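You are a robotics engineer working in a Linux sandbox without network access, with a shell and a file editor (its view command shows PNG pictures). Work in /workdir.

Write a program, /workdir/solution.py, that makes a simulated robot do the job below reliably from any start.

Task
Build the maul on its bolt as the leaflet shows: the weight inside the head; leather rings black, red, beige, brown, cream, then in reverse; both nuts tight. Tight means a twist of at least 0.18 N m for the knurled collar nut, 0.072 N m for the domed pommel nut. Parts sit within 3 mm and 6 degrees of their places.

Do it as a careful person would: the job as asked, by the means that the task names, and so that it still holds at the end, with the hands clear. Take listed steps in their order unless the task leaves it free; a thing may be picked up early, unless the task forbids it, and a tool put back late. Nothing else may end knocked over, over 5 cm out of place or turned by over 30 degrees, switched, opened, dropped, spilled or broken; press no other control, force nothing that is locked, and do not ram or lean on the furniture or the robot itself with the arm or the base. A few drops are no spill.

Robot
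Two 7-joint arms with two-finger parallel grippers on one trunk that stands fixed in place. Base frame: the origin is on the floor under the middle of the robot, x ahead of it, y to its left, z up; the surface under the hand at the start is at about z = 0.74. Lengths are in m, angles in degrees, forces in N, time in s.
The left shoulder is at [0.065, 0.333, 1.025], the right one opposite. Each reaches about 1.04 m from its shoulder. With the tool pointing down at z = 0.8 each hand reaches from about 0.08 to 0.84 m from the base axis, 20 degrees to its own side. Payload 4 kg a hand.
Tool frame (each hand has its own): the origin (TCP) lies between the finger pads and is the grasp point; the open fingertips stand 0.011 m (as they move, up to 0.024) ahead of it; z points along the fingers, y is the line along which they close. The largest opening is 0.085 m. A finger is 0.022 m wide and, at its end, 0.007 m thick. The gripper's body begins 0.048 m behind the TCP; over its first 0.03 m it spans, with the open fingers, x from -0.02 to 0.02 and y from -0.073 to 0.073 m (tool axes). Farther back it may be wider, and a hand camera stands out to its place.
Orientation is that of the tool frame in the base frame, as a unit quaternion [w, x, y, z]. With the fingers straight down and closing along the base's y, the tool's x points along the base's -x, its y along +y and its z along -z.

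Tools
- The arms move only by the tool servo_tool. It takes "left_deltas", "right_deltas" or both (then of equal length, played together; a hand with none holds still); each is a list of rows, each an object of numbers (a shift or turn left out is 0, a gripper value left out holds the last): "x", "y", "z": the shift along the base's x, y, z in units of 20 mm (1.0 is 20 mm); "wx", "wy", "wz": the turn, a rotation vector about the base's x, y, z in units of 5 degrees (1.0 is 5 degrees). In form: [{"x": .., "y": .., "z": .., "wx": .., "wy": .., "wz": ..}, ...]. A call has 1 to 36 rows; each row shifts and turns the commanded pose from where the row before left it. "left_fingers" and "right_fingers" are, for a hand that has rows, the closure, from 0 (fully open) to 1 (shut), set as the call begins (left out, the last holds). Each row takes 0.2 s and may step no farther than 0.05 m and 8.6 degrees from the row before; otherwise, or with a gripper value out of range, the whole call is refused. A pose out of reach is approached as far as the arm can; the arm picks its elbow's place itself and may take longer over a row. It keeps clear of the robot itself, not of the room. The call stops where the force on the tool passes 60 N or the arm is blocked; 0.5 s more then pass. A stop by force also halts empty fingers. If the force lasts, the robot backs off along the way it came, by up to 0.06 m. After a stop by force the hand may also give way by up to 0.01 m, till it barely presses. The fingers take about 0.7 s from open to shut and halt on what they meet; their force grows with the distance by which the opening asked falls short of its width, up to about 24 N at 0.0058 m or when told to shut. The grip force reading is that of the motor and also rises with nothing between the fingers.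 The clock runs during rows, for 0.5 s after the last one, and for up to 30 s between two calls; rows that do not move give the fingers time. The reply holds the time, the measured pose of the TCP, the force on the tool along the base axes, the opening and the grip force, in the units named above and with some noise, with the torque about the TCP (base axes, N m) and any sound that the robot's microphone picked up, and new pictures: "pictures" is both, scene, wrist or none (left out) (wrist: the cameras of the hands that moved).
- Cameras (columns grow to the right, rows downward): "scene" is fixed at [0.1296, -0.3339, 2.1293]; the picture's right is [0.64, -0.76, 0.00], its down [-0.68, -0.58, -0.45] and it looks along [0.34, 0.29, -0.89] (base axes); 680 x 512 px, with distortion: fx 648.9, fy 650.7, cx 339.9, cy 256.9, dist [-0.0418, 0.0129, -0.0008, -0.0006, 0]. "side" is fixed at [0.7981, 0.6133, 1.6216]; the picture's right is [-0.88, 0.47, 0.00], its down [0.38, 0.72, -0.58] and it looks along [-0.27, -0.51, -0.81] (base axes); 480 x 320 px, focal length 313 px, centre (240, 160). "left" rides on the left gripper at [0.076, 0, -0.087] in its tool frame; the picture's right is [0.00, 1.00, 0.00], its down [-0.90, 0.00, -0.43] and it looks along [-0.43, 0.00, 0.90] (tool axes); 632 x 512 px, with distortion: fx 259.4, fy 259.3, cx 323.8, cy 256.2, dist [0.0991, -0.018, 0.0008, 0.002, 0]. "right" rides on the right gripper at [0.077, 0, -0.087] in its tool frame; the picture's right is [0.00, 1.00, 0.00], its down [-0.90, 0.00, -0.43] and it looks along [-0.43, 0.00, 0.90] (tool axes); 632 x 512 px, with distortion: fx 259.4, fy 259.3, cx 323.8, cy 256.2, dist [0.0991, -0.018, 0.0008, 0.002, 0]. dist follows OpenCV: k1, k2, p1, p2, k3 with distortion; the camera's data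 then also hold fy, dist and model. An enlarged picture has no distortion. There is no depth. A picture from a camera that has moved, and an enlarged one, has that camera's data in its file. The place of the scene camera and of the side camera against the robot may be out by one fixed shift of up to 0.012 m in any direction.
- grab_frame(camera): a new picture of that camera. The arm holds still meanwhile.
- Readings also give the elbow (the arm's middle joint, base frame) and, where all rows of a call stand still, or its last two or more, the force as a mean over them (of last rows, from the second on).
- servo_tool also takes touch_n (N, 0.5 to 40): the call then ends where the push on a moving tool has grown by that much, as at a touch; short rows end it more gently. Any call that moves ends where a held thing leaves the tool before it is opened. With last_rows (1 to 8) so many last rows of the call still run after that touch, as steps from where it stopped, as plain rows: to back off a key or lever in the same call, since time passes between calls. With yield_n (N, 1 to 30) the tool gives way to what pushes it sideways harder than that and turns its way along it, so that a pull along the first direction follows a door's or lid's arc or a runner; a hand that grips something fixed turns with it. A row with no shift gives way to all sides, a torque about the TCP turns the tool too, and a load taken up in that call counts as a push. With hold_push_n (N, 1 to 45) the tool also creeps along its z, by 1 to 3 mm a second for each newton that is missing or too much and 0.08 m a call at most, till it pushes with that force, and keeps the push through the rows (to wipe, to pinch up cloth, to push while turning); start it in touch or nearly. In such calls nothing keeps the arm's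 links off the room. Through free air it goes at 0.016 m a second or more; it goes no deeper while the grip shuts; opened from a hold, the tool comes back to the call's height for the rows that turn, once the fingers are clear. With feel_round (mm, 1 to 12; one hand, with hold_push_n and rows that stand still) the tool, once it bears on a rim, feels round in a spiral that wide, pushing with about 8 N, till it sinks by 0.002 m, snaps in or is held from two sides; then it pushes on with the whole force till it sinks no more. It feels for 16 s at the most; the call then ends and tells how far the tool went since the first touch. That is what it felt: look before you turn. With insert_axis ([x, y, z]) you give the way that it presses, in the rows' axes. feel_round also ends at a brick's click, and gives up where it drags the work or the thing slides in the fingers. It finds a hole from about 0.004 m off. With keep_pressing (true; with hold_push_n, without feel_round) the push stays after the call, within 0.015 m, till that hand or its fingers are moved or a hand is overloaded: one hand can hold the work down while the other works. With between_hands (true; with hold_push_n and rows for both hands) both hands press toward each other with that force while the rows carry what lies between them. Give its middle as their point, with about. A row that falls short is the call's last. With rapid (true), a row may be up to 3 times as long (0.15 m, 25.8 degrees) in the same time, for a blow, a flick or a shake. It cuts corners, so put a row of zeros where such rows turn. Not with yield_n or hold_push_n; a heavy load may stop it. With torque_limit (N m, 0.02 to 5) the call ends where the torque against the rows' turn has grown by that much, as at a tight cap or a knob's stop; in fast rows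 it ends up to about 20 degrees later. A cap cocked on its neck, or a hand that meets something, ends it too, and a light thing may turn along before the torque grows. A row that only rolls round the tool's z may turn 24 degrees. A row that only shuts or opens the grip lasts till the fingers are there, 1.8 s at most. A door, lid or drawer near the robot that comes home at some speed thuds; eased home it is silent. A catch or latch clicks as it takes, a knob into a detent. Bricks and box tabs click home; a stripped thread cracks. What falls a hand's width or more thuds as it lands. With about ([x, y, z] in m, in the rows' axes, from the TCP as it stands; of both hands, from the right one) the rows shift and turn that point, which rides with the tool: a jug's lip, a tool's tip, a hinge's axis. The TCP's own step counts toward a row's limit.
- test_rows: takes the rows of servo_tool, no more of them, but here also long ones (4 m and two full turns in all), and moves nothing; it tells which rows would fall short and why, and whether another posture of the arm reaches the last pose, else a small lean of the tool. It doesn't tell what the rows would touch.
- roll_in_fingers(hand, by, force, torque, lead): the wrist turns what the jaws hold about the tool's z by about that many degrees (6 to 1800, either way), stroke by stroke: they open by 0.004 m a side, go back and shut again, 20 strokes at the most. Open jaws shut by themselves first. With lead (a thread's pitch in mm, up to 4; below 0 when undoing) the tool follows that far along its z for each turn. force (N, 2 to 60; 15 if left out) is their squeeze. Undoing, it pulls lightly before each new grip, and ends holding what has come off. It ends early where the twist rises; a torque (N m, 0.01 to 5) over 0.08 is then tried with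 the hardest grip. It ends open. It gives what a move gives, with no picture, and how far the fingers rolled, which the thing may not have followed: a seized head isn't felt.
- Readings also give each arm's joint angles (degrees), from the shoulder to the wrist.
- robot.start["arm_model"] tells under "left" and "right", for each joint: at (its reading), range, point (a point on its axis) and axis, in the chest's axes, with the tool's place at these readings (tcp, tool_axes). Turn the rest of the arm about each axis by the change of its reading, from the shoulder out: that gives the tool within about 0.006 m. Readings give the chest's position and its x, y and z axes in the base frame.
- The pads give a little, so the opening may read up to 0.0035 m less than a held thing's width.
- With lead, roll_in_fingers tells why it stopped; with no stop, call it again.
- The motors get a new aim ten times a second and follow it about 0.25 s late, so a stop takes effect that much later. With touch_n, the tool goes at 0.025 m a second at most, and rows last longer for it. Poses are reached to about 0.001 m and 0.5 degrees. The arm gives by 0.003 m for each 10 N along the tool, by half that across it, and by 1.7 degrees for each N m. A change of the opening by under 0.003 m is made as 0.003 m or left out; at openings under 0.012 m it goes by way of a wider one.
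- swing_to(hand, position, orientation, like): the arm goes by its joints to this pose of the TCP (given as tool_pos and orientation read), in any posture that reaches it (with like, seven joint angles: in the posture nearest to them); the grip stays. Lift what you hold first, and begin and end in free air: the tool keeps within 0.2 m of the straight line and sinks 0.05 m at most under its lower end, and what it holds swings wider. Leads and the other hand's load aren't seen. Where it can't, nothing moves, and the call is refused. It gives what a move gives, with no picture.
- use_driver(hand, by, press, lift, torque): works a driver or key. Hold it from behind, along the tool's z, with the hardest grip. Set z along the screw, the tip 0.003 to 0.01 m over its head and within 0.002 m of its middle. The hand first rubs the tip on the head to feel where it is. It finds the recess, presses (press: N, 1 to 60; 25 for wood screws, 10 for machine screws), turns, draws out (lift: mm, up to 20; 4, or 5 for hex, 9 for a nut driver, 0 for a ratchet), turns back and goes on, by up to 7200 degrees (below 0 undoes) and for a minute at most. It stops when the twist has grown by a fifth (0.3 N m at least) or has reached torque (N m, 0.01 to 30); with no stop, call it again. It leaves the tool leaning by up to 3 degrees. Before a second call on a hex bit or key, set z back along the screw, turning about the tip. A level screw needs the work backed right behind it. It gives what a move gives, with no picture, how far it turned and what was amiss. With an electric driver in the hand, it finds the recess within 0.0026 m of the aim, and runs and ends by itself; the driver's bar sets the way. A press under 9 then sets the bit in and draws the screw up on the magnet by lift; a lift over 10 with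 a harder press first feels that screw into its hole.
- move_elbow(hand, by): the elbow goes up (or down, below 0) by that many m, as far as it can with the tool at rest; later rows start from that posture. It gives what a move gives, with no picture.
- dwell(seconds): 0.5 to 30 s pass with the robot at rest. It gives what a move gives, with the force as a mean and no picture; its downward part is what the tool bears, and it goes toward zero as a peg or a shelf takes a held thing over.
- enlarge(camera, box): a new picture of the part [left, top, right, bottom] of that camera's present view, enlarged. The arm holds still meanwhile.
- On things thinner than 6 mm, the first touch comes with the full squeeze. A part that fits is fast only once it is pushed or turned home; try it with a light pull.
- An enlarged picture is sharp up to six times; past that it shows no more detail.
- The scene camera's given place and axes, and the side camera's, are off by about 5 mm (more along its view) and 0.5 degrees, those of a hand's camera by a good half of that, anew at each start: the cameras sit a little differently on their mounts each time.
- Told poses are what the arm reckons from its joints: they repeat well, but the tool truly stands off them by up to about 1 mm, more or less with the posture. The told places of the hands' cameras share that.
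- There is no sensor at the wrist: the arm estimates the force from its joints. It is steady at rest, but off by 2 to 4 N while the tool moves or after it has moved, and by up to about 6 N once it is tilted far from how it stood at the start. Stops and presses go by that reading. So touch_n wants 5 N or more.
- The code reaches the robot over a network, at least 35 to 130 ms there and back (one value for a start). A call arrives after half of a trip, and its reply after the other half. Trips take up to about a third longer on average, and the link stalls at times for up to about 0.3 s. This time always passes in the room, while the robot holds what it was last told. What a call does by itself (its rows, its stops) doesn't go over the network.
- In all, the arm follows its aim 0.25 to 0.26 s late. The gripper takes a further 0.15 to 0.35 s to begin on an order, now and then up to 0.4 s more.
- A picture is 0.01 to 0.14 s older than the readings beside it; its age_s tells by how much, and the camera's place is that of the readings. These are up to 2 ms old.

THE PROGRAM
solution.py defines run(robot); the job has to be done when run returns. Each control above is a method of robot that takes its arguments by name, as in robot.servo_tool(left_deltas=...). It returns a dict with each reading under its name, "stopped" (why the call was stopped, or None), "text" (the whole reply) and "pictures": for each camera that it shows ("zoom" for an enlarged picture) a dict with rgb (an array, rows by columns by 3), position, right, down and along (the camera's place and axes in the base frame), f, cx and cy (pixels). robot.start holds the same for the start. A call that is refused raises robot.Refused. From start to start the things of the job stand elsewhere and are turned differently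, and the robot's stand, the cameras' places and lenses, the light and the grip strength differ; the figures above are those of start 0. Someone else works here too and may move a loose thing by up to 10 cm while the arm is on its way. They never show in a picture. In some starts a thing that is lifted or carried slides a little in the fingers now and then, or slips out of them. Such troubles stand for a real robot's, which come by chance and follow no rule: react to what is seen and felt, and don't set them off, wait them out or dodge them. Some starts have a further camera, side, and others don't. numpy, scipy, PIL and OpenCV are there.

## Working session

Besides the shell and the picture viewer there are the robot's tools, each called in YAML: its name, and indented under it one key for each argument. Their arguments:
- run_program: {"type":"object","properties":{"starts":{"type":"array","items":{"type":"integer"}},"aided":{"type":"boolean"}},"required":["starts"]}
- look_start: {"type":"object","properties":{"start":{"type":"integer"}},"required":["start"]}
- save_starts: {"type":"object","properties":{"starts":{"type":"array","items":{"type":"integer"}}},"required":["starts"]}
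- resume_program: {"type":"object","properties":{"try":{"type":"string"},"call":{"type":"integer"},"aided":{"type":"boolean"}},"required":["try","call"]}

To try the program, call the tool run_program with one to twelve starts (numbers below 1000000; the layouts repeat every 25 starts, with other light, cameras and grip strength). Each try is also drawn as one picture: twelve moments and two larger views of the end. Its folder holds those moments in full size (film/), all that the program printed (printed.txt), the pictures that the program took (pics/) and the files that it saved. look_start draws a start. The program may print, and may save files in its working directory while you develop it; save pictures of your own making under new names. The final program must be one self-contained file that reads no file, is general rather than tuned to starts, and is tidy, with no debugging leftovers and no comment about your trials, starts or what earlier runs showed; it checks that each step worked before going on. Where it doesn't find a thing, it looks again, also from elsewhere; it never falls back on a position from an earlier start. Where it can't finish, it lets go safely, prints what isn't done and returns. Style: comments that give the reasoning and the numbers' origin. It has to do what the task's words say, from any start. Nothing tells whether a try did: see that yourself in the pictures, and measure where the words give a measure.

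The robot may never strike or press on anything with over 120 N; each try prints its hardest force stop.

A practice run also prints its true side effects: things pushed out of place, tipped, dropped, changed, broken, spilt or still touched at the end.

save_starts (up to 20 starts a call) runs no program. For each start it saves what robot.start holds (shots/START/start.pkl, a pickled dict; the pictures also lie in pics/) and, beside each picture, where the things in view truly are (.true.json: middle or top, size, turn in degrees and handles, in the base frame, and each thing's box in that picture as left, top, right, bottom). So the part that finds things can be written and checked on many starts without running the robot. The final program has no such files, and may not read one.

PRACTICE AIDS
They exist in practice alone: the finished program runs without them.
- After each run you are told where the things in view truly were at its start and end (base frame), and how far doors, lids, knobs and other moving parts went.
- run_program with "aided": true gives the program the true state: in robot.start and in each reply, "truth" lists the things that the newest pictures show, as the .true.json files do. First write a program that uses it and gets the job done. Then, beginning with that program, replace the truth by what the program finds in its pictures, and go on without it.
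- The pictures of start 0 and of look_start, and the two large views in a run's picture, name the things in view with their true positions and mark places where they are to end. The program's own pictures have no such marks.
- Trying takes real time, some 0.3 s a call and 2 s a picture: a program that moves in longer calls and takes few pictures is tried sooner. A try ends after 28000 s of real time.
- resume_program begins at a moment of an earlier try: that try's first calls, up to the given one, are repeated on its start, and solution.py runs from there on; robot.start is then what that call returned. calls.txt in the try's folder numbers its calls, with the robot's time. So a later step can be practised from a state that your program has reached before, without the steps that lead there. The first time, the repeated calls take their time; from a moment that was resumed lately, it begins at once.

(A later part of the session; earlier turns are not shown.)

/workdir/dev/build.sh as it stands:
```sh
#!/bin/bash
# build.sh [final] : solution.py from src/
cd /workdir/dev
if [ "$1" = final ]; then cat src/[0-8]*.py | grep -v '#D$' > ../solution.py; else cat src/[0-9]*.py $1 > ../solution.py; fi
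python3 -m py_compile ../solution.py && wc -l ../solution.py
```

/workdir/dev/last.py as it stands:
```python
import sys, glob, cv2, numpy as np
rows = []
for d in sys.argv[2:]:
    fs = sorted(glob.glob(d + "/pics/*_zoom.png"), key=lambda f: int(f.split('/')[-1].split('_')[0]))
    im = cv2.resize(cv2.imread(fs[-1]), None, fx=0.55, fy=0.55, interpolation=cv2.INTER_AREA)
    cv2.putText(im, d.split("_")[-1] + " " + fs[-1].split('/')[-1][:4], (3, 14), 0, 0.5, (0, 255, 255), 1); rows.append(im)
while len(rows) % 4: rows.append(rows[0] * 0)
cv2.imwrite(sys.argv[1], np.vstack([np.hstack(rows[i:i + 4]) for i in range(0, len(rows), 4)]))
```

View /workdir/view/j.png

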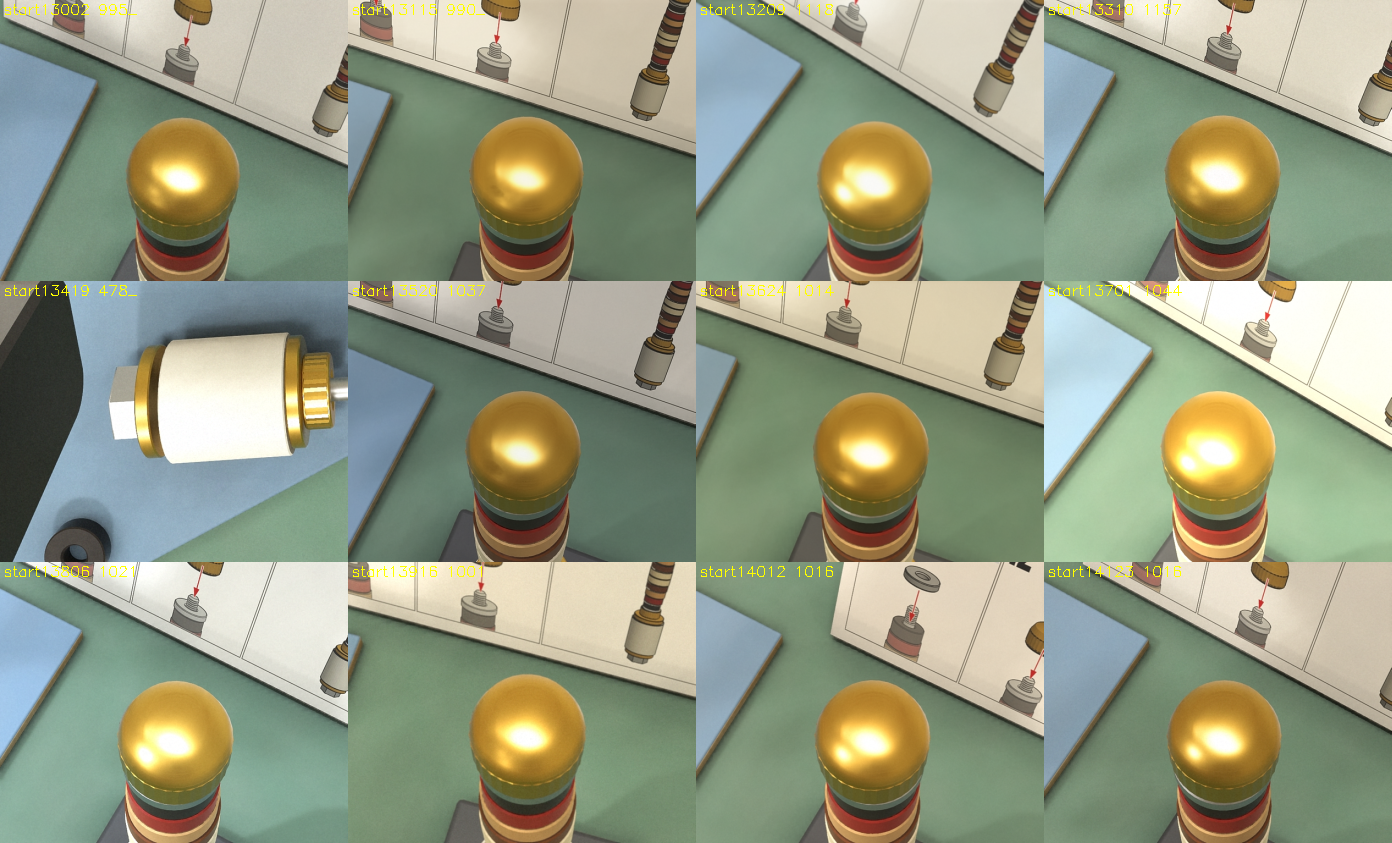

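```bash
cd /workdir; cp -r dev/src dev/src_063; dev/build.sh; cat dev/sum.sh
```

```text
1872 ../solution.py
#!/bin/bash
# sum.sh RUNPREFIX : setbacks and nut strokes of each try
cd /workdir/runs
for d in $(ls -d $1_start* | sort -t t -k3 -n); do echo "--- $d $(tail -1 $d/log.txt | cut -c1-110)"; grep -E "Trying|While|=====|TEXT|^set down|Stopped" $d/log.txt | awk '/=====/{st=$2; next} /^set down/{$0="set down side "$NF} {sub("Trying again: ",""); c[st": "$0]++; if(c[st": "$0]==1) o[++n]=st": "$0} END{for(i=1;i<=n;i++) printf "   %s\n", c[o[i]]"x "o[i]}' | cut -c1-130; grep -E "^stroke|===== (5|4|16) " $d/log.txt | awk '/=====/{printf "| "; next} {printf "%s/%s ", int($6), int($7)} END{print ""}' | cut -c1-300; done
```

run_program:
  starts: [20000,20103,20204,20305,20407,20508,20611,20713,20814,20917,21018,21121]

```text
start 20000: the program ran to its end; ended at 1626 s after 940 calls; force stops 0; side effects: none; picture: runs/063_start20000/film.png
truly, at the start (base frame, m): brass head plate middle [0.622, 0.389, 0.759], turned -91.0 degrees; nylon head middle [0.561, 0.3, 0.774], turned -129.0 degrees; brass head plate middle [0.71, 0.307, 0.759], turned -91.0 degrees; steel weight middle [0.756, 0.413, 0.774], turned -73.0 degrees; black leather ring middle [0.379, -0.178, 0.745], turned 146.0 degrees; red leather ring middle [0.433, 0.331, 0.745], turned 95.0 degrees; beige leather ring middle [0.625, -0.189, 0.753], turned 53.0 degrees; brown leather ring middle [0.632, 0.24, 0.753], turned -168.0 degrees; cream leather ring middle [0.615, -0.121, 0.753], turned 8.0 degrees; cream leather ring middle [0.484, 0.201, 0.753], turned 90.0 degrees; brown leather ring middle [0.443, -0.243, 0.745], turned -13.0 degrees; beige leather ring middle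 [0.71, -0.363, 0.752], turned -112.0 degrees; red leather ring middle [0.559, -0.227, 0.753], turned 168.0 degrees; black leather ring middle [0.543, 0.396, 0.753], turned 60.0 degrees; butt washer middle [0.625, -0.315, 0.758], turned -90.0 degrees; knurled collar nut middle [0.731, 0.174, 0.752], turned -154.0 degrees
truly, at the end (base frame, m): brass head plate middle [0.625, 0.029, 0.825], turned -129.0 degrees; nylon head middle [0.626, 0.029, 0.796], turned 157.0 degrees; brass head plate middle [0.625, 0.03, 0.767], turned -107.0 degrees; steel weight middle [0.625, 0.029, 0.796], turned -112.0 degrees; black leather ring middle [0.625, 0.03, 0.934], turned 60.0 degrees; red leather ring middle [0.625, 0.029, 0.855], turned 120.0 degrees; beige leather ring middle [0.625, 0.03, 0.865], turned 65.0 degrees; brown leather ring middle [0.625, 0.03, 0.905], turned 160.0 degrees; cream leather ring middle [0.625, 0.029, 0.885], turned 11.0 degrees; cream leather ring middle [0.625, 0.029, 0.895], turned 21.0 degrees; brown leather ring middle [0.625, 0.03, 0.875], turned -60.0 degrees; beige leather ring middle [0.625, 0.03, 0.915], turned -2.0 degrees; red leather ring middle [0.625, 0.03, 0.924], turned 174.0 degrees; black leather ring middle [0.625, 0.029, 0.845], turned 20.0 degrees; butt washer middle [0.625, 0.029, 0.942], turned -82.0 degrees; knurled collar nut middle [0.625, 0.03, 0.834], turned -144.0 degrees
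The maul is built and both nuts are tight.

start 20103: the program ran to its end; ended at 1915 s after 1128 calls; force stops 0; side effects: none; picture: runs/063_start20103/film.png
truly, at the start (base frame, m): brass head plate middle [0.627, 0.222, 0.759], turned -89.0 degrees; nylon head middle [0.741, 0.243, 0.774], turned -122.0 degrees; brass head plate middle [0.718, 0.144, 0.759], turned -89.0 degrees; steel weight middle [0.634, -0.03, 0.755], turned -178.0 degrees; black leather ring middle [0.419, -0.351, 0.745], turned 161.0 degrees; red leather ring middle [0.449, 0.141, 0.745], turned 63.0 degrees; beige leather ring middle [0.707, -0.368, 0.753], turned -10.0 degrees; brown leather ring middle [0.571, 0.084, 0.753], turned -2.0 degrees; cream leather ring middle [0.616, -0.377, 0.753], turned -144.0 degrees; cream leather ring middle [0.527, 0.206, 0.753], turned 27.0 degrees; brown leather ring middle [0.56, -0.499, 0.753], turned 140.0 degrees; beige leather ring middle [0.586, -0.291, 0.753], turned -55.0 degrees; red leather ring middle [0.494, -0.513, 0.751], turned -86.0 degrees; black leather ring middle [0.426, 0.027, 0.745], turned 129.0 degrees; butt washer middle [0.625, -0.465, 0.758], turned -90.0 degrees; knurled collar nut middle [0.615, 0.158, 0.754], turned 90.0 degrees
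truly, at the end (base frame, m): brass head plate middle [0.624, -0.121, 0.825], turned -178.0 degrees; nylon head middle [0.624, -0.121, 0.796], turned -156.0 degrees; brass head plate middle [0.624, -0.12, 0.767], turned -118.0 degrees; steel weight middle [0.624, -0.121, 0.796], turned -178.0 degrees; black leather ring middle [0.624, -0.12, 0.934], turned 90.0 degrees; red leather ring middle [0.624, -0.12, 0.855], turned -14.0 degrees; beige leather ring middle [0.625, -0.12, 0.915], turned 0.0 degrees; brown leather ring middle [0.625, -0.12, 0.905], turned -24.0 degrees; cream leather ring middle [0.624, -0.12, 0.895], turned -127.0 degrees; cream leather ring middle [0.625, -0.12, 0.885], turned 4.0 degrees; brown leather ring middle [0.625, -0.121, 0.875], turned 172.0 degrees; beige leather ring middle [0.625, -0.12, 0.865], turned -45.0 degrees; red leather ring middle [0.625, -0.12, 0.924], turned 23.0 degrees; black leather ring middle [0.624, -0.121, 0.845], turned 128.0 degrees; butt washer middle [0.624, -0.12, 0.942], turned -77.0 degrees; knurled collar nut middle [0.625, -0.12, 0.834], turned -35.0 degrees
The maul is built and both nuts are tight.

start 20204: the program ran to its end; ended at 1515 s after 899 calls; force stops 0; side effects: none; picture: runs/063_start20204/film.png
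truly, at the start (base frame, m): brass head plate middle [0.725, 0.275, 0.759], turned -90.0 degrees; nylon head middle [0.815, 0.275, 0.774], turned -90.0 degrees; brass head plate middle [0.815, 0.195, 0.759], turned -90.0 degrees; steel weight middle [0.747, 0.136, 0.774], turned -19.0 degrees; black leather ring middle [0.594, -0.208, 0.751], turned 72.0 degrees; red leather ring middle [0.621, 0.312, 0.753], turned -79.0 degrees; beige leather ring middle [0.729, -0.366, 0.753], turned 176.0 degrees; brown leather ring middle [0.689, 0.123, 0.753], turned 37.0 degrees; cream leather ring middle [0.661, -0.444, 0.753], turned -131.0 degrees; cream leather ring middle [0.66, 0.198, 0.753], turned 93.0 degrees; brown leather ring middle [0.656, -0.386, 0.753], turned 87.0 degrees; beige leather ring middle [0.753, -0.205, 0.751], turned -29.0 degrees; red leather ring middle [0.529, -0.261, 0.745], turned -149.0 degrees; black leather ring middle [0.522, 0.124, 0.745], turned 40.0 degrees; butt washer middle [0.725, -0.415, 0.758], turned -90.0 degrees; knurled collar nut middle [0.725, 0.195, 0.754], turned -90.0 degrees
truly, at the end (base frame, m): brass head plate middle [0.725, -0.071, 0.825], turned -124.0 degrees; nylon head middle [0.724, -0.071, 0.796], turned -123.0 degrees; brass head plate middle [0.725, -0.07, 0.767], turned -146.0 degrees; steel weight middle [0.724, -0.071, 0.796], turned -38.0 degrees; black leather ring middle [0.725, -0.07, 0.934], turned -37.0 degrees; red leather ring middle [0.725, -0.07, 0.855], turned -111.0 degrees; beige leather ring middle [0.725, -0.07, 0.915], turned 120.0 degrees; brown leather ring middle [0.725, -0.07, 0.875], turned 15.0 degrees; cream leather ring middle [0.725, -0.07, 0.895], turned -71.0 degrees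; cream leather ring middle [0.725, -0.07, 0.885], turned 61.0 degrees; brown leather ring middle [0.725, -0.07, 0.905], turned 96.0 degrees; beige leather ring middle [0.725, -0.07, 0.865], turned -83.0 degrees; red leather ring middle [0.725, -0.07, 0.924], turned -99.0 degrees; black leather ring middle [0.724, -0.071, 0.845], turned 29.0 degrees; butt washer middle [0.725, -0.07, 0.942], turned -86.0 degrees; knurled collar nut middle [0.725, -0.07, 0.834], turned -176.0 degrees
The maul is built and both nuts are tight.

start 20305: the program ran to its end; ended at 1642 s after 974 calls; force stops 0; side effects: none; picture: runs/063_start20305/film.png
truly, at the start (base frame, m): brass head plate middle [0.675, 0.225, 0.759], turned -90.0 degrees; nylon head middle [0.776, 0.035, 0.774], turned 95.0 degrees; brass head plate middle [0.765, 0.145, 0.759], turned -90.0 degrees; steel weight middle [0.696, -0.01, 0.755], turned 179.0 degrees; black leather ring middle [0.554, -0.466, 0.753], turned 169.0 degrees; red leather ring middle [0.445, 0.035, 0.745], turned -38.0 degrees; beige leather ring middle [0.785, -0.253, 0.751], turned 78.0 degrees; brown leather ring middle [0.797, 0.217, 0.753], turned -130.0 degrees; cream leather ring middle [0.742, -0.33, 0.753], turned -80.0 degrees; cream leather ring middle [0.489, 0.094, 0.745], turned -21.0 degrees; brown leather ring middle [0.543, -0.275, 0.753], turned -54.0 degrees; beige leather ring middle [0.667, -0.363, 0.753], turned -86.0 degrees; red leather ring middle [0.415, -0.355, 0.745], turned 7.0 degrees; black leather ring middle [0.421, 0.161, 0.745], turned 49.0 degrees; butt washer middle [0.675, -0.465, 0.758], turned -90.0 degrees; knurled collar nut middle [0.703, 0.112, 0.754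], turned 29.0 degrees
truly, at the end (base frame, m): brass head plate middle [0.675, -0.12, 0.767], turned -119.0 degrees; nylon head middle [0.675, -0.121, 0.796], turned 77.0 degrees; brass head plate middle [0.675, -0.121, 0.825], turned -115.0 degrees; steel weight middle [0.675, -0.121, 0.796], turned 4.0 degrees; black leather ring middle [0.675, -0.121, 0.845], turned -158.0 degrees; red leather ring middle [0.674, -0.121, 0.925], turned -64.0 degrees; beige leather ring middle [0.675, -0.121, 0.915], turned 25.0 degrees; brown leather ring middle [0.675, -0.121, 0.875], turned -143.0 degrees; cream leather ring middle [0.675, -0.121, 0.885], turned -70.0 degrees; cream leather ring middle [0.675, -0.121, 0.895], turned -46.0 degrees; brown leather ring middle [0.675, -0.121, 0.905], turned -116.0 degrees; beige leather ring middle [0.675, -0.121, 0.865], turned -70.0 degrees; red leather ring middle [0.675, -0.121, 0.855], turned 101.0 degrees; black leather ring middle [0.675, -0.121, 0.934], turned -44.0 degrees; butt washer middle [0.675, -0.121, 0.942], turned -73.0 degrees; knurled collar nut middle [0.675, -0.121, 0.834], turned -10.0 degrees
The maul is built and both nuts are tight.

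start 20407: the program ran to its end; ended at 1570 s after 940 calls; force stops 0; side effects: none; picture: runs/063_start20407/film.png
truly, at the start (base frame, m): brass head plate middle [0.625, 0.325, 0.759], turned -90.0 degrees; nylon head middle [0.747, 0.345, 0.774], turned 14.0 degrees; brass head plate middle [0.715, 0.245, 0.759], turned -90.0 degrees; steel weight middle [0.733, 0.13, 0.774], turned -136.0 degrees; black leather ring middle [0.433, -0.365, 0.745], turned 124.0 degrees; red leather ring middle [0.339, 0.236, 0.745], turned -162.0 degrees; beige leather ring middle [0.682, -0.22, 0.753], turned 115.0 degrees; brown leather ring middle [0.583, 0.131, 0.753], turned 85.0 degrees; cream leather ring middle [0.574, -0.338, 0.753], turned -131.0 degrees; cream leather ring middle [0.465, 0.118, 0.745], turned -177.0 degrees; brown leather ring middle [0.528, -0.402, 0.753], turned 138.0 degrees; beige leather ring middle [0.652, -0.153, 0.751], turned 16.0 degrees; red leather ring middle [0.481, -0.188, 0.75], turned 143.0 degrees; black leather ring middle [0.518, 0.143, 0.753], turned -37.0 degrees; butt washer middle [0.625, -0.365, 0.758], turned -90.0 degrees; knurled collar nut middle [0.608, 0.216, 0.754], turned -126.0 degrees
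truly, at the end (base frame, m): brass head plate middle [0.625, -0.021, 0.767], turned -123.0 degrees; nylon head middle [0.625, -0.022, 0.796], turned -21.0 degrees; brass head plate middle [0.625, -0.021, 0.825], turned -117.0 degrees; steel weight middle [0.625, -0.021, 0.796], turned -153.0 degrees; black leather ring middle [0.625, -0.021, 0.845], turned 93.0 degrees; red leather ring middle [0.625, -0.021, 0.855], turned 87.0 degrees; beige leather ring middle [0.625, -0.02, 0.915], turned 118.0 degrees; brown leather ring middle [0.625, -0.02, 0.875], turned 64.0 degrees; cream leather ring middle [0.625, -0.02, 0.885], turned -113.0 degrees; cream leather ring middle [0.625, -0.02, 0.895], turned 89.0 degrees; brown leather ring middle [0.625, -0.02, 0.905], turned 100.0 degrees; beige leather ring middle [0.625, -0.02, 0.865], turned -23.0 degrees; red leather ring middle [0.625, -0.02, 0.924], turned 7.0 degrees; black leather ring middle [0.625, -0.02, 0.934], turned -77.0 degrees; butt washer middle [0.625, -0.02, 0.942], turned -77.0 degrees; knurled collar nut middle [0.625, -0.021, 0.834], turned -164.0 degrees
The maul is built and both nuts are tight.

start 20508: the program ran to its end; ended at 1657 s after 980 calls; force stops 0; side effects: none; picture: runs/063_start20508/film.png
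truly, at the start (base frame, m): brass head plate middle [0.627, 0.326, 0.759], turned -90.0 degrees; nylon head middle [0.698, 0.311, 0.774], turned 90.0 degrees; brass head plate middle [0.718, 0.247, 0.759], turned -90.0 degrees; steel weight middle [0.729, 0.138, 0.774], turned 13.0 degrees; black leather ring middle [0.484, -0.308, 0.75], turned -27.0 degrees; red leather ring middle [0.49, 0.129, 0.752], turned 151.0 degrees; beige leather ring middle [0.717, -0.283, 0.753], turned 19.0 degrees; brown leather ring middle [0.608, 0.134, 0.753], turned 92.0 degrees; cream leather ring middle [0.617, -0.175, 0.753], turned -78.0 degrees; cream leather ring middle [0.449, 0.333, 0.745], turned 56.0 degrees; brown leather ring middle [0.553, -0.405, 0.753], turned -57.0 degrees; beige leather ring middle [0.637, -0.311, 0.753], turned 45.0 degrees; red leather ring middle [0.393, -0.368, 0.745], turned -39.0 degrees; black leather ring middle [0.417, 0.169, 0.745], turned -163.0 degrees; butt washer middle [0.626, -0.375, 0.758], turned -90.0 degrees; knurled collar nut middle [0.644, 0.224, 0.754], turned -126.0 degrees
truly, at the end (base frame, m): brass head plate middle [0.625, -0.02, 0.825], turned -126.0 degrees; nylon head middle [0.626, -0.021, 0.796], turned 63.0 degrees; brass head plate middle [0.626, -0.02, 0.767], turned -30.0 degrees; steel weight middle [0.626, -0.02, 0.796], turned -4.0 degrees; black leather ring middle [0.626, -0.02, 0.934], turned -15.0 degrees; red leather ring middle [0.625, -0.02, 0.924], turned -121.0 degrees; beige leather ring middle [0.625, -0.02, 0.914], turned 29.0 degrees; brown leather ring middle [0.625, -0.02, 0.905], turned 72.0 degrees; cream leather ring middle [0.625, -0.02, 0.895], turned -58.0 degrees; cream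 leather ring middle [0.625, -0.02, 0.885], turned 80.0 degrees; brown leather ring middle [0.625, -0.02, 0.875], turned 37.0 degrees; beige leather ring middle [0.625, -0.02, 0.865], turned 70.0 degrees; red leather ring middle [0.625, -0.02, 0.855], turned -80.0 degrees; black leather ring middle [0.626, -0.02, 0.845], turned 127.0 degrees; butt washer middle [0.626, -0.02, 0.942], turned -77.0 degrees; knurled collar nut middle [0.625, -0.02, 0.834], turned -165.0 degrees
The maul is built and both nuts are tight.

start 20611: the program ran to its end; ended at 1590 s after 944 calls; force stops 0; side effects: none; picture: runs/063_start20611/film.png
truly, at the start (base frame, m): brass head plate middle [0.627, 0.235, 0.759], turned -90.0 degrees; nylon head middle [0.77, 0.268, 0.771], turned 60.0 degrees; brass head plate middle [0.717, 0.154, 0.759], turned -90.0 degrees; steel weight middle [0.663, 0.033, 0.774], turned 132.0 degrees; black leather ring middle [0.481, -0.26, 0.745], turned 173.0 degrees; red leather ring middle [0.487, 0.225, 0.751], turned -110.0 degrees; beige leather ring middle [0.66, -0.473, 0.753], turned -21.0 degrees; brown leather ring middle [0.606, 0.071, 0.753], turned 83.0 degrees; cream leather ring middle [0.671, -0.4, 0.753], turned -45.0 degrees; cream leather ring middle [0.522, 0.025, 0.751], turned 137.0 degrees; brown leather ring middle [0.519, -0.461, 0.753], turned 118.0 degrees; beige leather ring middle [0.725, -0.457, 0.752], turned -156.0 degrees; red leather ring middle [0.502, -0.399, 0.753], turned -124.0 degrees; black leather ring middle [0.387, 0.064, 0.745], turned 12.0 degrees; butt washer middle [0.586, -0.488, 0.758], turned -90.0 degrees; knurled collar nut middle [0.686, 0.265, 0.754], turned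 75.0 degrees
truly, at the end (base frame, m): brass head plate middle [0.625, -0.121, 0.767], turned -123.0 degrees; nylon head middle [0.625, -0.121, 0.796], turned 18.0 degrees; brass head plate middle [0.625, -0.121, 0.825], turned -123.0 degrees; steel weight middle [0.625, -0.121, 0.796], turned 116.0 degrees; black leather ring middle [0.625, -0.12, 0.934], turned 85.0 degrees; red leather ring middle [0.625, -0.12, 0.855], turned 139.0 degrees; beige leather ring middle [0.625, -0.12, 0.865], turned 3.0 degrees; brown leather ring middle [0.625, -0.12, 0.905], turned 35.0 degrees; cream leather ring middle [0.625, -0.12, 0.885], turned -32.0 degrees; cream leather ring middle [0.625, -0.12, 0.895], turned 167.0 degrees; brown leather ring middle [0.625, -0.12, 0.875], turned 83.0 degrees; beige leather ring middle [0.624, -0.12, 0.915], turned -154.0 degrees; red leather ring middle [0.624, -0.12, 0.924], turned -160.0 degrees; black leather ring middle [0.625, -0.12, 0.845], turned 59.0 degrees; butt washer middle [0.625, -0.12, 0.942], turned -81.0 degrees; knurled collar nut middle [0.625, -0.12, 0.834], turned 29.0 degrees
The maul is built and both nuts are tight.

start 20713: the program ran to its end; ended at 2145 s after 1231 calls; force stops 0; side effects: none; picture: runs/063_start20713/film.png
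truly, at the start (base frame, m): brass head plate middle [0.626, 0.288, 0.759], turned -88.0 degrees; nylon head middle [0.702, 0.28, 0.774], turned 166.0 degrees; brass head plate middle [0.719, 0.212, 0.759], turned -88.0 degrees; steel weight middle [0.605, 0.224, 0.774], turned -64.0 degrees; black leather ring middle [0.322, -0.369, 0.745], turned 7.0 degrees; red leather ring middle [0.349, 0.096, 0.745], turned -174.0 degrees; beige leather ring middle [0.668, -0.222, 0.751], turned 20.0 degrees; brown leather ring middle [0.603, 0.133, 0.753], turned 167.0 degrees; cream leather ring middle [0.582, -0.269, 0.753], turned -92.0 degrees; cream leather ring middle [0.488, 0.305, 0.752], turned 104.0 degrees; brown leather ring middle [0.546, -0.463, 0.753], turned 30.0 degrees; beige leather ring middle [0.721, -0.223, 0.751], turned -21.0 degrees; red leather ring middle [0.537, -0.353, 0.753], turned 94.0 degrees; black leather ring middle [0.53, 0.093, 0.753], turned 130.0 degrees; butt washer middle [0.621, -0.434, 0.758], turned -90.0 degrees; knurled collar nut middle [0.699, 0.077, 0.751], turned 139.0 degrees
truly, at the end (base frame, m): brass head plate middle [0.625, -0.069, 0.825], turned -121.0 degrees; nylon head middle [0.625, -0.069, 0.796], turned -65.0 degrees; brass head plate middle [0.625, -0.07, 0.767], turned -65.0 degrees; steel weight middle [0.625, -0.069, 0.796], turned -92.0 degrees; black leather ring middle [0.626, -0.069, 0.845], turned -54.0 degrees; red leather ring middle [0.625, -0.07, 0.855], turned -109.0 degrees; beige leather ring middle [0.625, -0.07, 0.865], turned 64.0 degrees; brown leather ring middle [0.625, -0.07, 0.905], turned 145.0 degrees; cream leather ring middle [0.625, -0.07, 0.885], turned -80.0 degrees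; cream leather ring middle [0.625, -0.07, 0.895], turned 94.0 degrees; brown leather ring middle [0.625, -0.07, 0.875], turned 124.0 degrees; beige leather ring middle [0.625, -0.07, 0.915], turned -49.0 degrees; red leather ring middle [0.625, -0.07, 0.924], turned 113.0 degrees; black leather ring middle [0.625, -0.07, 0.934], turned 115.0 degrees; butt washer middle [0.625, -0.07, 0.942], turned -72.0 degrees; knurled collar nut middle [0.625, -0.07, 0.834], turned 143.0 degrees
The maul is built and both nuts are tight.

start 20814: the program ran to its end; ended at 1664 s after 993 calls; force stops 0; side effects: none; picture: runs/063_start20814/film.png
truly, at the start (base frame, m): brass head plate middle [0.675, 0.175, 0.759], turned -90.0 degrees; nylon head middle [0.765, 0.175, 0.774], turned -90.0 degrees; brass head plate middle [0.765, 0.095, 0.759], turned -90.0 degrees; steel weight middle [0.792, -0.018, 0.774], turned 92.0 degrees; black leather ring middle [0.423, -0.49, 0.745], turned 160.0 degrees; red leather ring middle [0.445, -0.012, 0.745], turned -141.0 degrees; beige leather ring middle [0.744, -0.443, 0.753], turned 165.0 degrees; brown leather ring middle [0.636, 0.003, 0.753], turned -15.0 degrees; cream leather ring middle [0.705, -0.311, 0.753], turned -143.0 degrees; cream leather ring middle [0.56, -0.014, 0.753], turned -143.0 degrees; brown leather ring middle [0.486, -0.316, 0.745], turned -82.0 degrees; beige leather ring middle [0.668, -0.379, 0.753], turned -89.0 degrees; red leather ring middle [0.566, -0.437, 0.753], turned 3.0 degrees; black leather ring middle [0.508, 0.071, 0.745], turned 52.0 degrees; butt washer middle [0.675, -0.515, 0.758], turned -90.0 degrees; knurled collar nut middle [0.706, 0.007, 0.754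], turned -31.0 degrees
truly, at the end (base frame, m): brass head plate middle [0.676, -0.169, 0.825], turned -122.0 degrees; nylon head middle [0.676, -0.169, 0.796], turned -120.0 degrees; brass head plate middle [0.675, -0.169, 0.767], turned -141.0 degrees; steel weight middle [0.676, -0.169, 0.796], turned 76.0 degrees; black leather ring middle [0.676, -0.17, 0.934], turned 98.0 degrees; red leather ring middle [0.676, -0.169, 0.855], turned -146.0 degrees; beige leather ring middle [0.676, -0.169, 0.865], turned -178.0 degrees; brown leather ring middle [0.676, -0.169, 0.875], turned -5.0 degrees; cream leather ring middle [0.676, -0.169, 0.895], turned -139.0 degrees; cream leather ring middle [0.676, -0.169, 0.885], turned -160.0 degrees; brown leather ring middle [0.676, -0.17, 0.905], turned -146.0 degrees; beige leather ring middle [0.675, -0.169, 0.914], turned -84.0 degrees; red leather ring middle [0.676, -0.17, 0.924], turned -50.0 degrees; black leather ring middle [0.676, -0.169, 0.845], turned 43.0 degrees; butt washer middle [0.676, -0.17, 0.942], turned -77.0 degrees; knurled collar nut middle [0.675, -0.169, 0.834], turned -75.0 degrees
The maul is built and both nuts are tight.

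start 20917: the program ran to its end; ended at 1682 s after 968 calls; force stops 0; side effects: none; picture: runs/063_start20917/film.png
truly, at the start (base frame, m): brass head plate middle [0.625, 0.325, 0.759], turned -90.0 degrees; nylon head middle [0.773, 0.351, 0.771], turned -69.0 degrees; brass head plate middle [0.715, 0.245, 0.759], turned -90.0 degrees; steel weight middle [0.56, 0.348, 0.774], turned 141.0 degrees; black leather ring middle [0.485, -0.215, 0.751], turned -134.0 degrees; red leather ring middle [0.542, 0.245, 0.753], turned 99.0 degrees; beige leather ring middle [0.743, -0.23, 0.753], turned -83.0 degrees; brown leather ring middle [0.619, 0.146, 0.753], turned -10.0 degrees; cream leather ring middle [0.617, -0.268, 0.753], turned 61.0 degrees; cream leather ring middle [0.356, 0.309, 0.745], turned 51.0 degrees; brown leather ring middle [0.515, -0.382, 0.753], turned 116.0 degrees; beige leather ring middle [0.571, -0.366, 0.753], turned -2.0 degrees; red leather ring middle [0.457, -0.165, 0.745], turned -13.0 degrees; black leather ring middle [0.505, 0.126, 0.753], turned -162.0 degrees; butt washer middle [0.625, -0.365, 0.758], turned -90.0 degrees; knurled collar nut middle [0.643, 0.225, 0.754], turned -67.0 degrees
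truly, at the end (base frame, m): brass head plate middle [0.625, -0.019, 0.825], turned -123.0 degrees; nylon head middle [0.625, -0.019, 0.796], turned -102.0 degrees; brass head plate middle [0.625, -0.02, 0.767], turned -115.0 degrees; steel weight middle [0.625, -0.019, 0.796], turned 59.0 degrees; black leather ring middle [0.625, -0.019, 0.934], turned -154.0 degrees; red leather ring middle [0.625, -0.019, 0.855], turned 14.0 degrees; beige leather ring middle [0.625, -0.019, 0.914], turned -60.0 degrees; brown leather ring middle [0.625, -0.019, 0.875], turned -30.0 degrees; cream leather ring middle [0.625, -0.019, 0.895], turned 73.0 degrees; cream leather ring middle [0.625, -0.019, 0.885], turned -73.0 degrees; brown leather ring middle [0.625, -0.019, 0.905], turned -159.0 degrees; beige leather ring middle [0.625, -0.019, 0.865], turned 26.0 degrees; red leather ring middle [0.625, -0.019, 0.924], turned 40.0 degrees; black leather ring middle [0.625, -0.019, 0.845], turned -177.0 degrees; butt washer middle [0.625, -0.019, 0.942], turned -73.0 degrees; knurled collar nut middle [0.625, -0.02, 0.834], turned -108.0 degrees
The maul is built and both nuts are tight.

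start 21018: the program ran to its end; ended at 1665 s after 977 calls; force stops 0; side effects: none; picture: runs/063_start21018/film.png
truly, at the start (base frame, m): brass head plate middle [0.625, 0.434, 0.759], turned -87.0 degrees; nylon head middle [0.771, 0.44, 0.772], turned 10.0 degrees; brass head plate middle [0.719, 0.358, 0.759], turned -87.0 degrees; steel weight middle [0.627, 0.186, 0.755], turned -177.0 degrees; black leather ring middle [0.485, -0.19, 0.751], turned -62.0 degrees; red leather ring middle [0.441, 0.393, 0.745], turned 16.0 degrees; beige leather ring middle [0.765, -0.28, 0.751], turned -116.0 degrees; brown leather ring middle [0.633, 0.318, 0.753], turned -102.0 degrees; cream leather ring middle [0.732, -0.218, 0.753], turned 159.0 degrees; cream leather ring middle [0.55, 0.48, 0.751], turned -172.0 degrees; brown leather ring middle [0.375, -0.068, 0.745], turned 94.0 degrees; beige leather ring middle [0.614, -0.055, 0.751], turned 101.0 degrees; red leather ring middle [0.516, -0.132, 0.753], turned -68.0 degrees; black leather ring middle [0.441, 0.211, 0.745], turned -41.0 degrees; butt washer middle [0.625, -0.265, 0.758], turned -90.0 degrees; knurled collar nut middle [0.703, 0.241, 0.754], turned -127.0 degrees
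truly, at the end (base frame, m): brass head plate middle [0.626, 0.08, 0.767], turned -126.0 degrees; nylon head middle [0.626, 0.08, 0.796], turned -21.0 degrees; brass head plate middle [0.625, 0.08, 0.825], turned -114.0 degrees; steel weight middle [0.626, 0.08, 0.796], turned 74.0 degrees; black leather ring middle [0.625, 0.08, 0.934], turned 0.0 degrees; red leather ring middle [0.625, 0.08, 0.855], turned -74.0 degrees; beige leather ring middle [0.625, 0.08, 0.915], turned -90.0 degrees; brown leather ring middle [0.625, 0.079, 0.905], turned -164.0 degrees; cream leather ring middle [0.625, 0.079, 0.885], turned 173.0 degrees; cream leather ring middle [0.625, 0.079, 0.895], turned 58.0 degrees; brown leather ring middle [0.625, 0.08, 0.875], turned 17.0 degrees; beige leather ring middle [0.625, 0.08, 0.865], turned 38.0 degrees; red leather ring middle [0.626, 0.08, 0.925], turned -75.0 degrees; black leather ring middle [0.625, 0.08, 0.845], turned 12.0 degrees; butt washer middle [0.625, 0.08, 0.942], turned -87.0 degrees; knurled collar nut middle [0.625, 0.08, 0.834], turned -149.0 degrees
The maul is built and both nuts are tight.

start 21121: the program ran to its end; ended at 1717 s after 985 calls; force stops 0; side effects: none; picture: runs/063_start21121/film.png
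truly, at the start (base frame, m): brass head plate middle [0.625, 0.225, 0.759], turned -90.0 degrees; nylon head middle [0.745, 0.286, 0.771], turned -175.0 degrees; brass head plate middle [0.715, 0.145, 0.759], turned -90.0 degrees; steel weight middle [0.701, 0.083, 0.774], turned -59.0 degrees; black leather ring middle [0.498, -0.375, 0.753], turned 163.0 degrees; red leather ring middle [0.518, 0.171, 0.753], turned -96.0 degrees; beige leather ring middle [0.747, -0.277, 0.753], turned 5.0 degrees; brown leather ring middle [0.631, 0.125, 0.753], turned 91.0 degrees; cream leather ring middle [0.747, -0.376, 0.753], turned 99.0 degrees; cream leather ring middle [0.321, 0.158, 0.745], turned 111.0 degrees; brown leather ring middle [0.416, -0.482, 0.745], turned 8.0 degrees; beige leather ring middle [0.671, -0.363, 0.753], turned -26.0 degrees; red leather ring middle [0.484, -0.305, 0.751], turned -65.0 degrees; black leather ring middle [0.421, 0.017, 0.745], turned 102.0 degrees; butt washer middle [0.625, -0.465, 0.758], turned -90.0 degrees; knurled collar nut middle [0.574, 0.014, 0.752], turned -156.0 degrees
truly, at the end (base frame, m): brass head plate middle [0.625, -0.12, 0.767], turned -121.0 degrees; nylon head middle [0.625, -0.12, 0.796], turned 115.0 degrees; brass head plate middle [0.625, -0.12, 0.825], turned -116.0 degrees; steel weight middle [0.625, -0.12, 0.796], turned -78.0 degrees; black leather ring middle [0.625, -0.12, 0.934], turned 115.0 degrees; red leather ring middle [0.625, -0.12, 0.855], turned -62.0 degrees; beige leather ring middle [0.625, -0.12, 0.915], turned 1.0 degrees; brown leather ring middle [0.625, -0.12, 0.875], turned 47.0 degrees; cream leather ring middle [0.625, -0.12, 0.885], turned 81.0 degrees; cream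 leather ring middle [0.625, -0.12, 0.895], turned 167.0 degrees; brown leather ring middle [0.625, -0.12, 0.905], turned 100.0 degrees; beige leather ring middle [0.625, -0.12, 0.865], turned -28.0 degrees; red leather ring middle [0.625, -0.12, 0.924], turned -41.0 degrees; black leather ring middle [0.625, -0.119, 0.845], turned 99.0 degrees; butt washer middle [0.625, -0.12, 0.942], turned -86.0 degrees; knurled collar nut middle [0.625, -0.12, 0.834], turned -113.0 degrees
The maul is built and both nuts are tight.
```

```bash
cd /workdir; dev/sum.sh 063; python3 dev/last.py view/j.png runs/063_start*; cd runs; for d in 063_*; do awk '/^=====/{s=$2} (s==4||s==16) && /^on bolt/{gsub(/[\[\]]/,""); printf "%s ", $5} END{printf "| "}' $d/log.txt; done; grep -c "lift to thread" 063_*/log.txt | grep -v ":0"
```

```text
--- 063_start20000 The maul is built and both nuts are tight.
| 2058/16 2118/29 2167/18 2168/1 2181/13 2182/1 2186/3 2196/10 2207/11 | | 1929/8 1940/10 2104/14 2106/2 2114/8 2127/12 2129/1 2131/2 2133/1 2135/2 2140/4 
--- 063_start20103 The maul is built and both nuts are tight.
   1x 1: the steel weight slipped out of the fingers.
   1x 4: TEXT heard: thud
   2x 4: the collar nut slipped out of the fingers.
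   3x 4: set down side True
   1x 9: TEXT heard: thud
   1x 9: the cream ring slipped out of the fingers.
| 2052/13 2173/1 2177/4 2181/3 2182/1 2189/6 2192/2 | | 1948/28 2011/3 2022/11 2057/5 2093/5 2117/24 2133/16 2133/0 2135/1 2137/1 
--- 063_start20204 The maul is built and both nuts are tight.
   1x 2: the nylon head is no longer where it was.
| 2117/3 2127/9 2146/18 2191/15 2204/12 2206/2 2211/4 | | 2001/22 2121/29 2144/23 2148/3 2149/1 2154/4 2161/6 
--- 063_start20305 The maul is built and both nuts are tight.
   1x 5: the fingers shut to 0.0 mm on the black ring.
   1x 16: set down side False
| 2131/18 2147/16 2163/15 2193/0 2195/1 2197/1 2199/1 2200/1 | | 2100/29 2108/7 2124/16 2132/7 2132/0 2136/3 2141/5 2143/1 
--- 063_start20407 The maul is built and both nuts are tight.
| 2078/5 2081/2 2156/15 2160/3 2164/4 2170/6 2172/1 2177/5 2179/2 2195/15 | | 1989/7 2028/8 2054/25 2114/0 2136/22 2137/0 2140/2 2142/1 2143/1 
--- 063_start20508 The maul is built and both nuts are tight.
   1x 0: set down side False
   1x 14: set down side False
| 2160/24 2164/4 2166/1 2169/3 2171/1 2173/2 2176/2 2178/2 | | 2017/5 2084/7 2091/6 2099/7 2139/10 2140/1 2141/1 2143/1 
--- 063_start20611 The maul is built and both nuts are tight.
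   1x 2: the nylon head is no longer where it was.
   1x 6: set down side False
| 2060/15 2150/29 2164/14 2176/11 2181/4 2190/9 2194/3 2208/14 | | 2098/25 2104/5 2119/15 2121/1 2124/3 2150/26 2165/14 
--- 063_start20713 The maul is built and both nuts are tight.
   1x 0: set down side False
   1x 2: the nylon head does not go down the bolt.
   3x 2: set down side False
   1x 2: the nylon head slipped out of the fingers.
   1x 2: set down side True
   2x 2: the nylon head has shifted in the fingers.
   1x 7: the beige ring slipped out of the fingers.
   1x 10: set down side False
   1x 15: TEXT heard: thud
   1x 15: the butt washer slipped out of the fingers.
| 2095/25 2141/16 2164/23 2168/3 2170/1 2175/5 2190/15 | | 1938/14 1981/13 2097/25 2116/19 2118/1 2122/4 2123/1 2127/4 2139/11 2140/1 
--- 063_start20814 The maul is built and both nuts are tight.
   1x 14: the fingers shut to 0.0 mm on the black ring.
   1x 16: set down side False
| 2049/26 2071/21 2084/12 2102/18 2139/7 2155/15 2158/3 2164/6 2165/0 2167/1 2168/1 2169/1 | | 2134/2 2149/14 2150/0 2162/12 2164/1 
--- 063_start20917 The maul is built and both nuts are tight.
   1x 14: set down side False
| 2077/10 2104/26 2153/19 2159/5 2167/8 2170/2 2171/1 2180/9 2184/3 2186/2 | | 1926/5 1997/10 2060/3 2119/28 2120/1 2122/1 2125/3 2140/15 2142/2 2143/1 
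--- 063_start21018 The maul is built and both nuts are tight.
   1x 14: set down side False
   1x 16: the pommel nut slipped out of the fingers.
| 2051/10 2085/3 2147/2 2181/4 2188/6 2191/3 2193/1 2216/23 | | 2086/15 2090/4 2124/3 2156/2 2162/5 2175/12 
--- 063_start21121 The maul is built and both nuts are tight.
   1x 2: TEXT heard: thud
   1x 2: the nylon head slipped out of the fingers.
   1x 13: set down side False
| 2042/4 2121/19 2137/16 2151/14 2153/1 2172/19 2177/4 2180/3 2192/11 2197/5 | | 1927/5 2128/21 2138/10 2139/1 2151/12 2152/1 2153/1 2155/1 
11.5 -0.3 9.7 1.098 | 0.826 12.6 0.966 9.1 0.4 | 12.5 0.0 9.5 0.6 | 12.6 0.815 10.1 1.198 | 12.3 0.6 9.8 -0.1 | 13.2 0.937 9.4 0.5 | 12.3 0.7 9.8 1.2 | 12.0 0.5 10.3 1.8 | 12.2 0.6 10.6 2.1 | 12.7 1.3 10.4 1.6 | 12.6 0.838 10.0 1.084 | 12.6 0.6 9.7 0.6 | 063_start20103/log.txt:1
```

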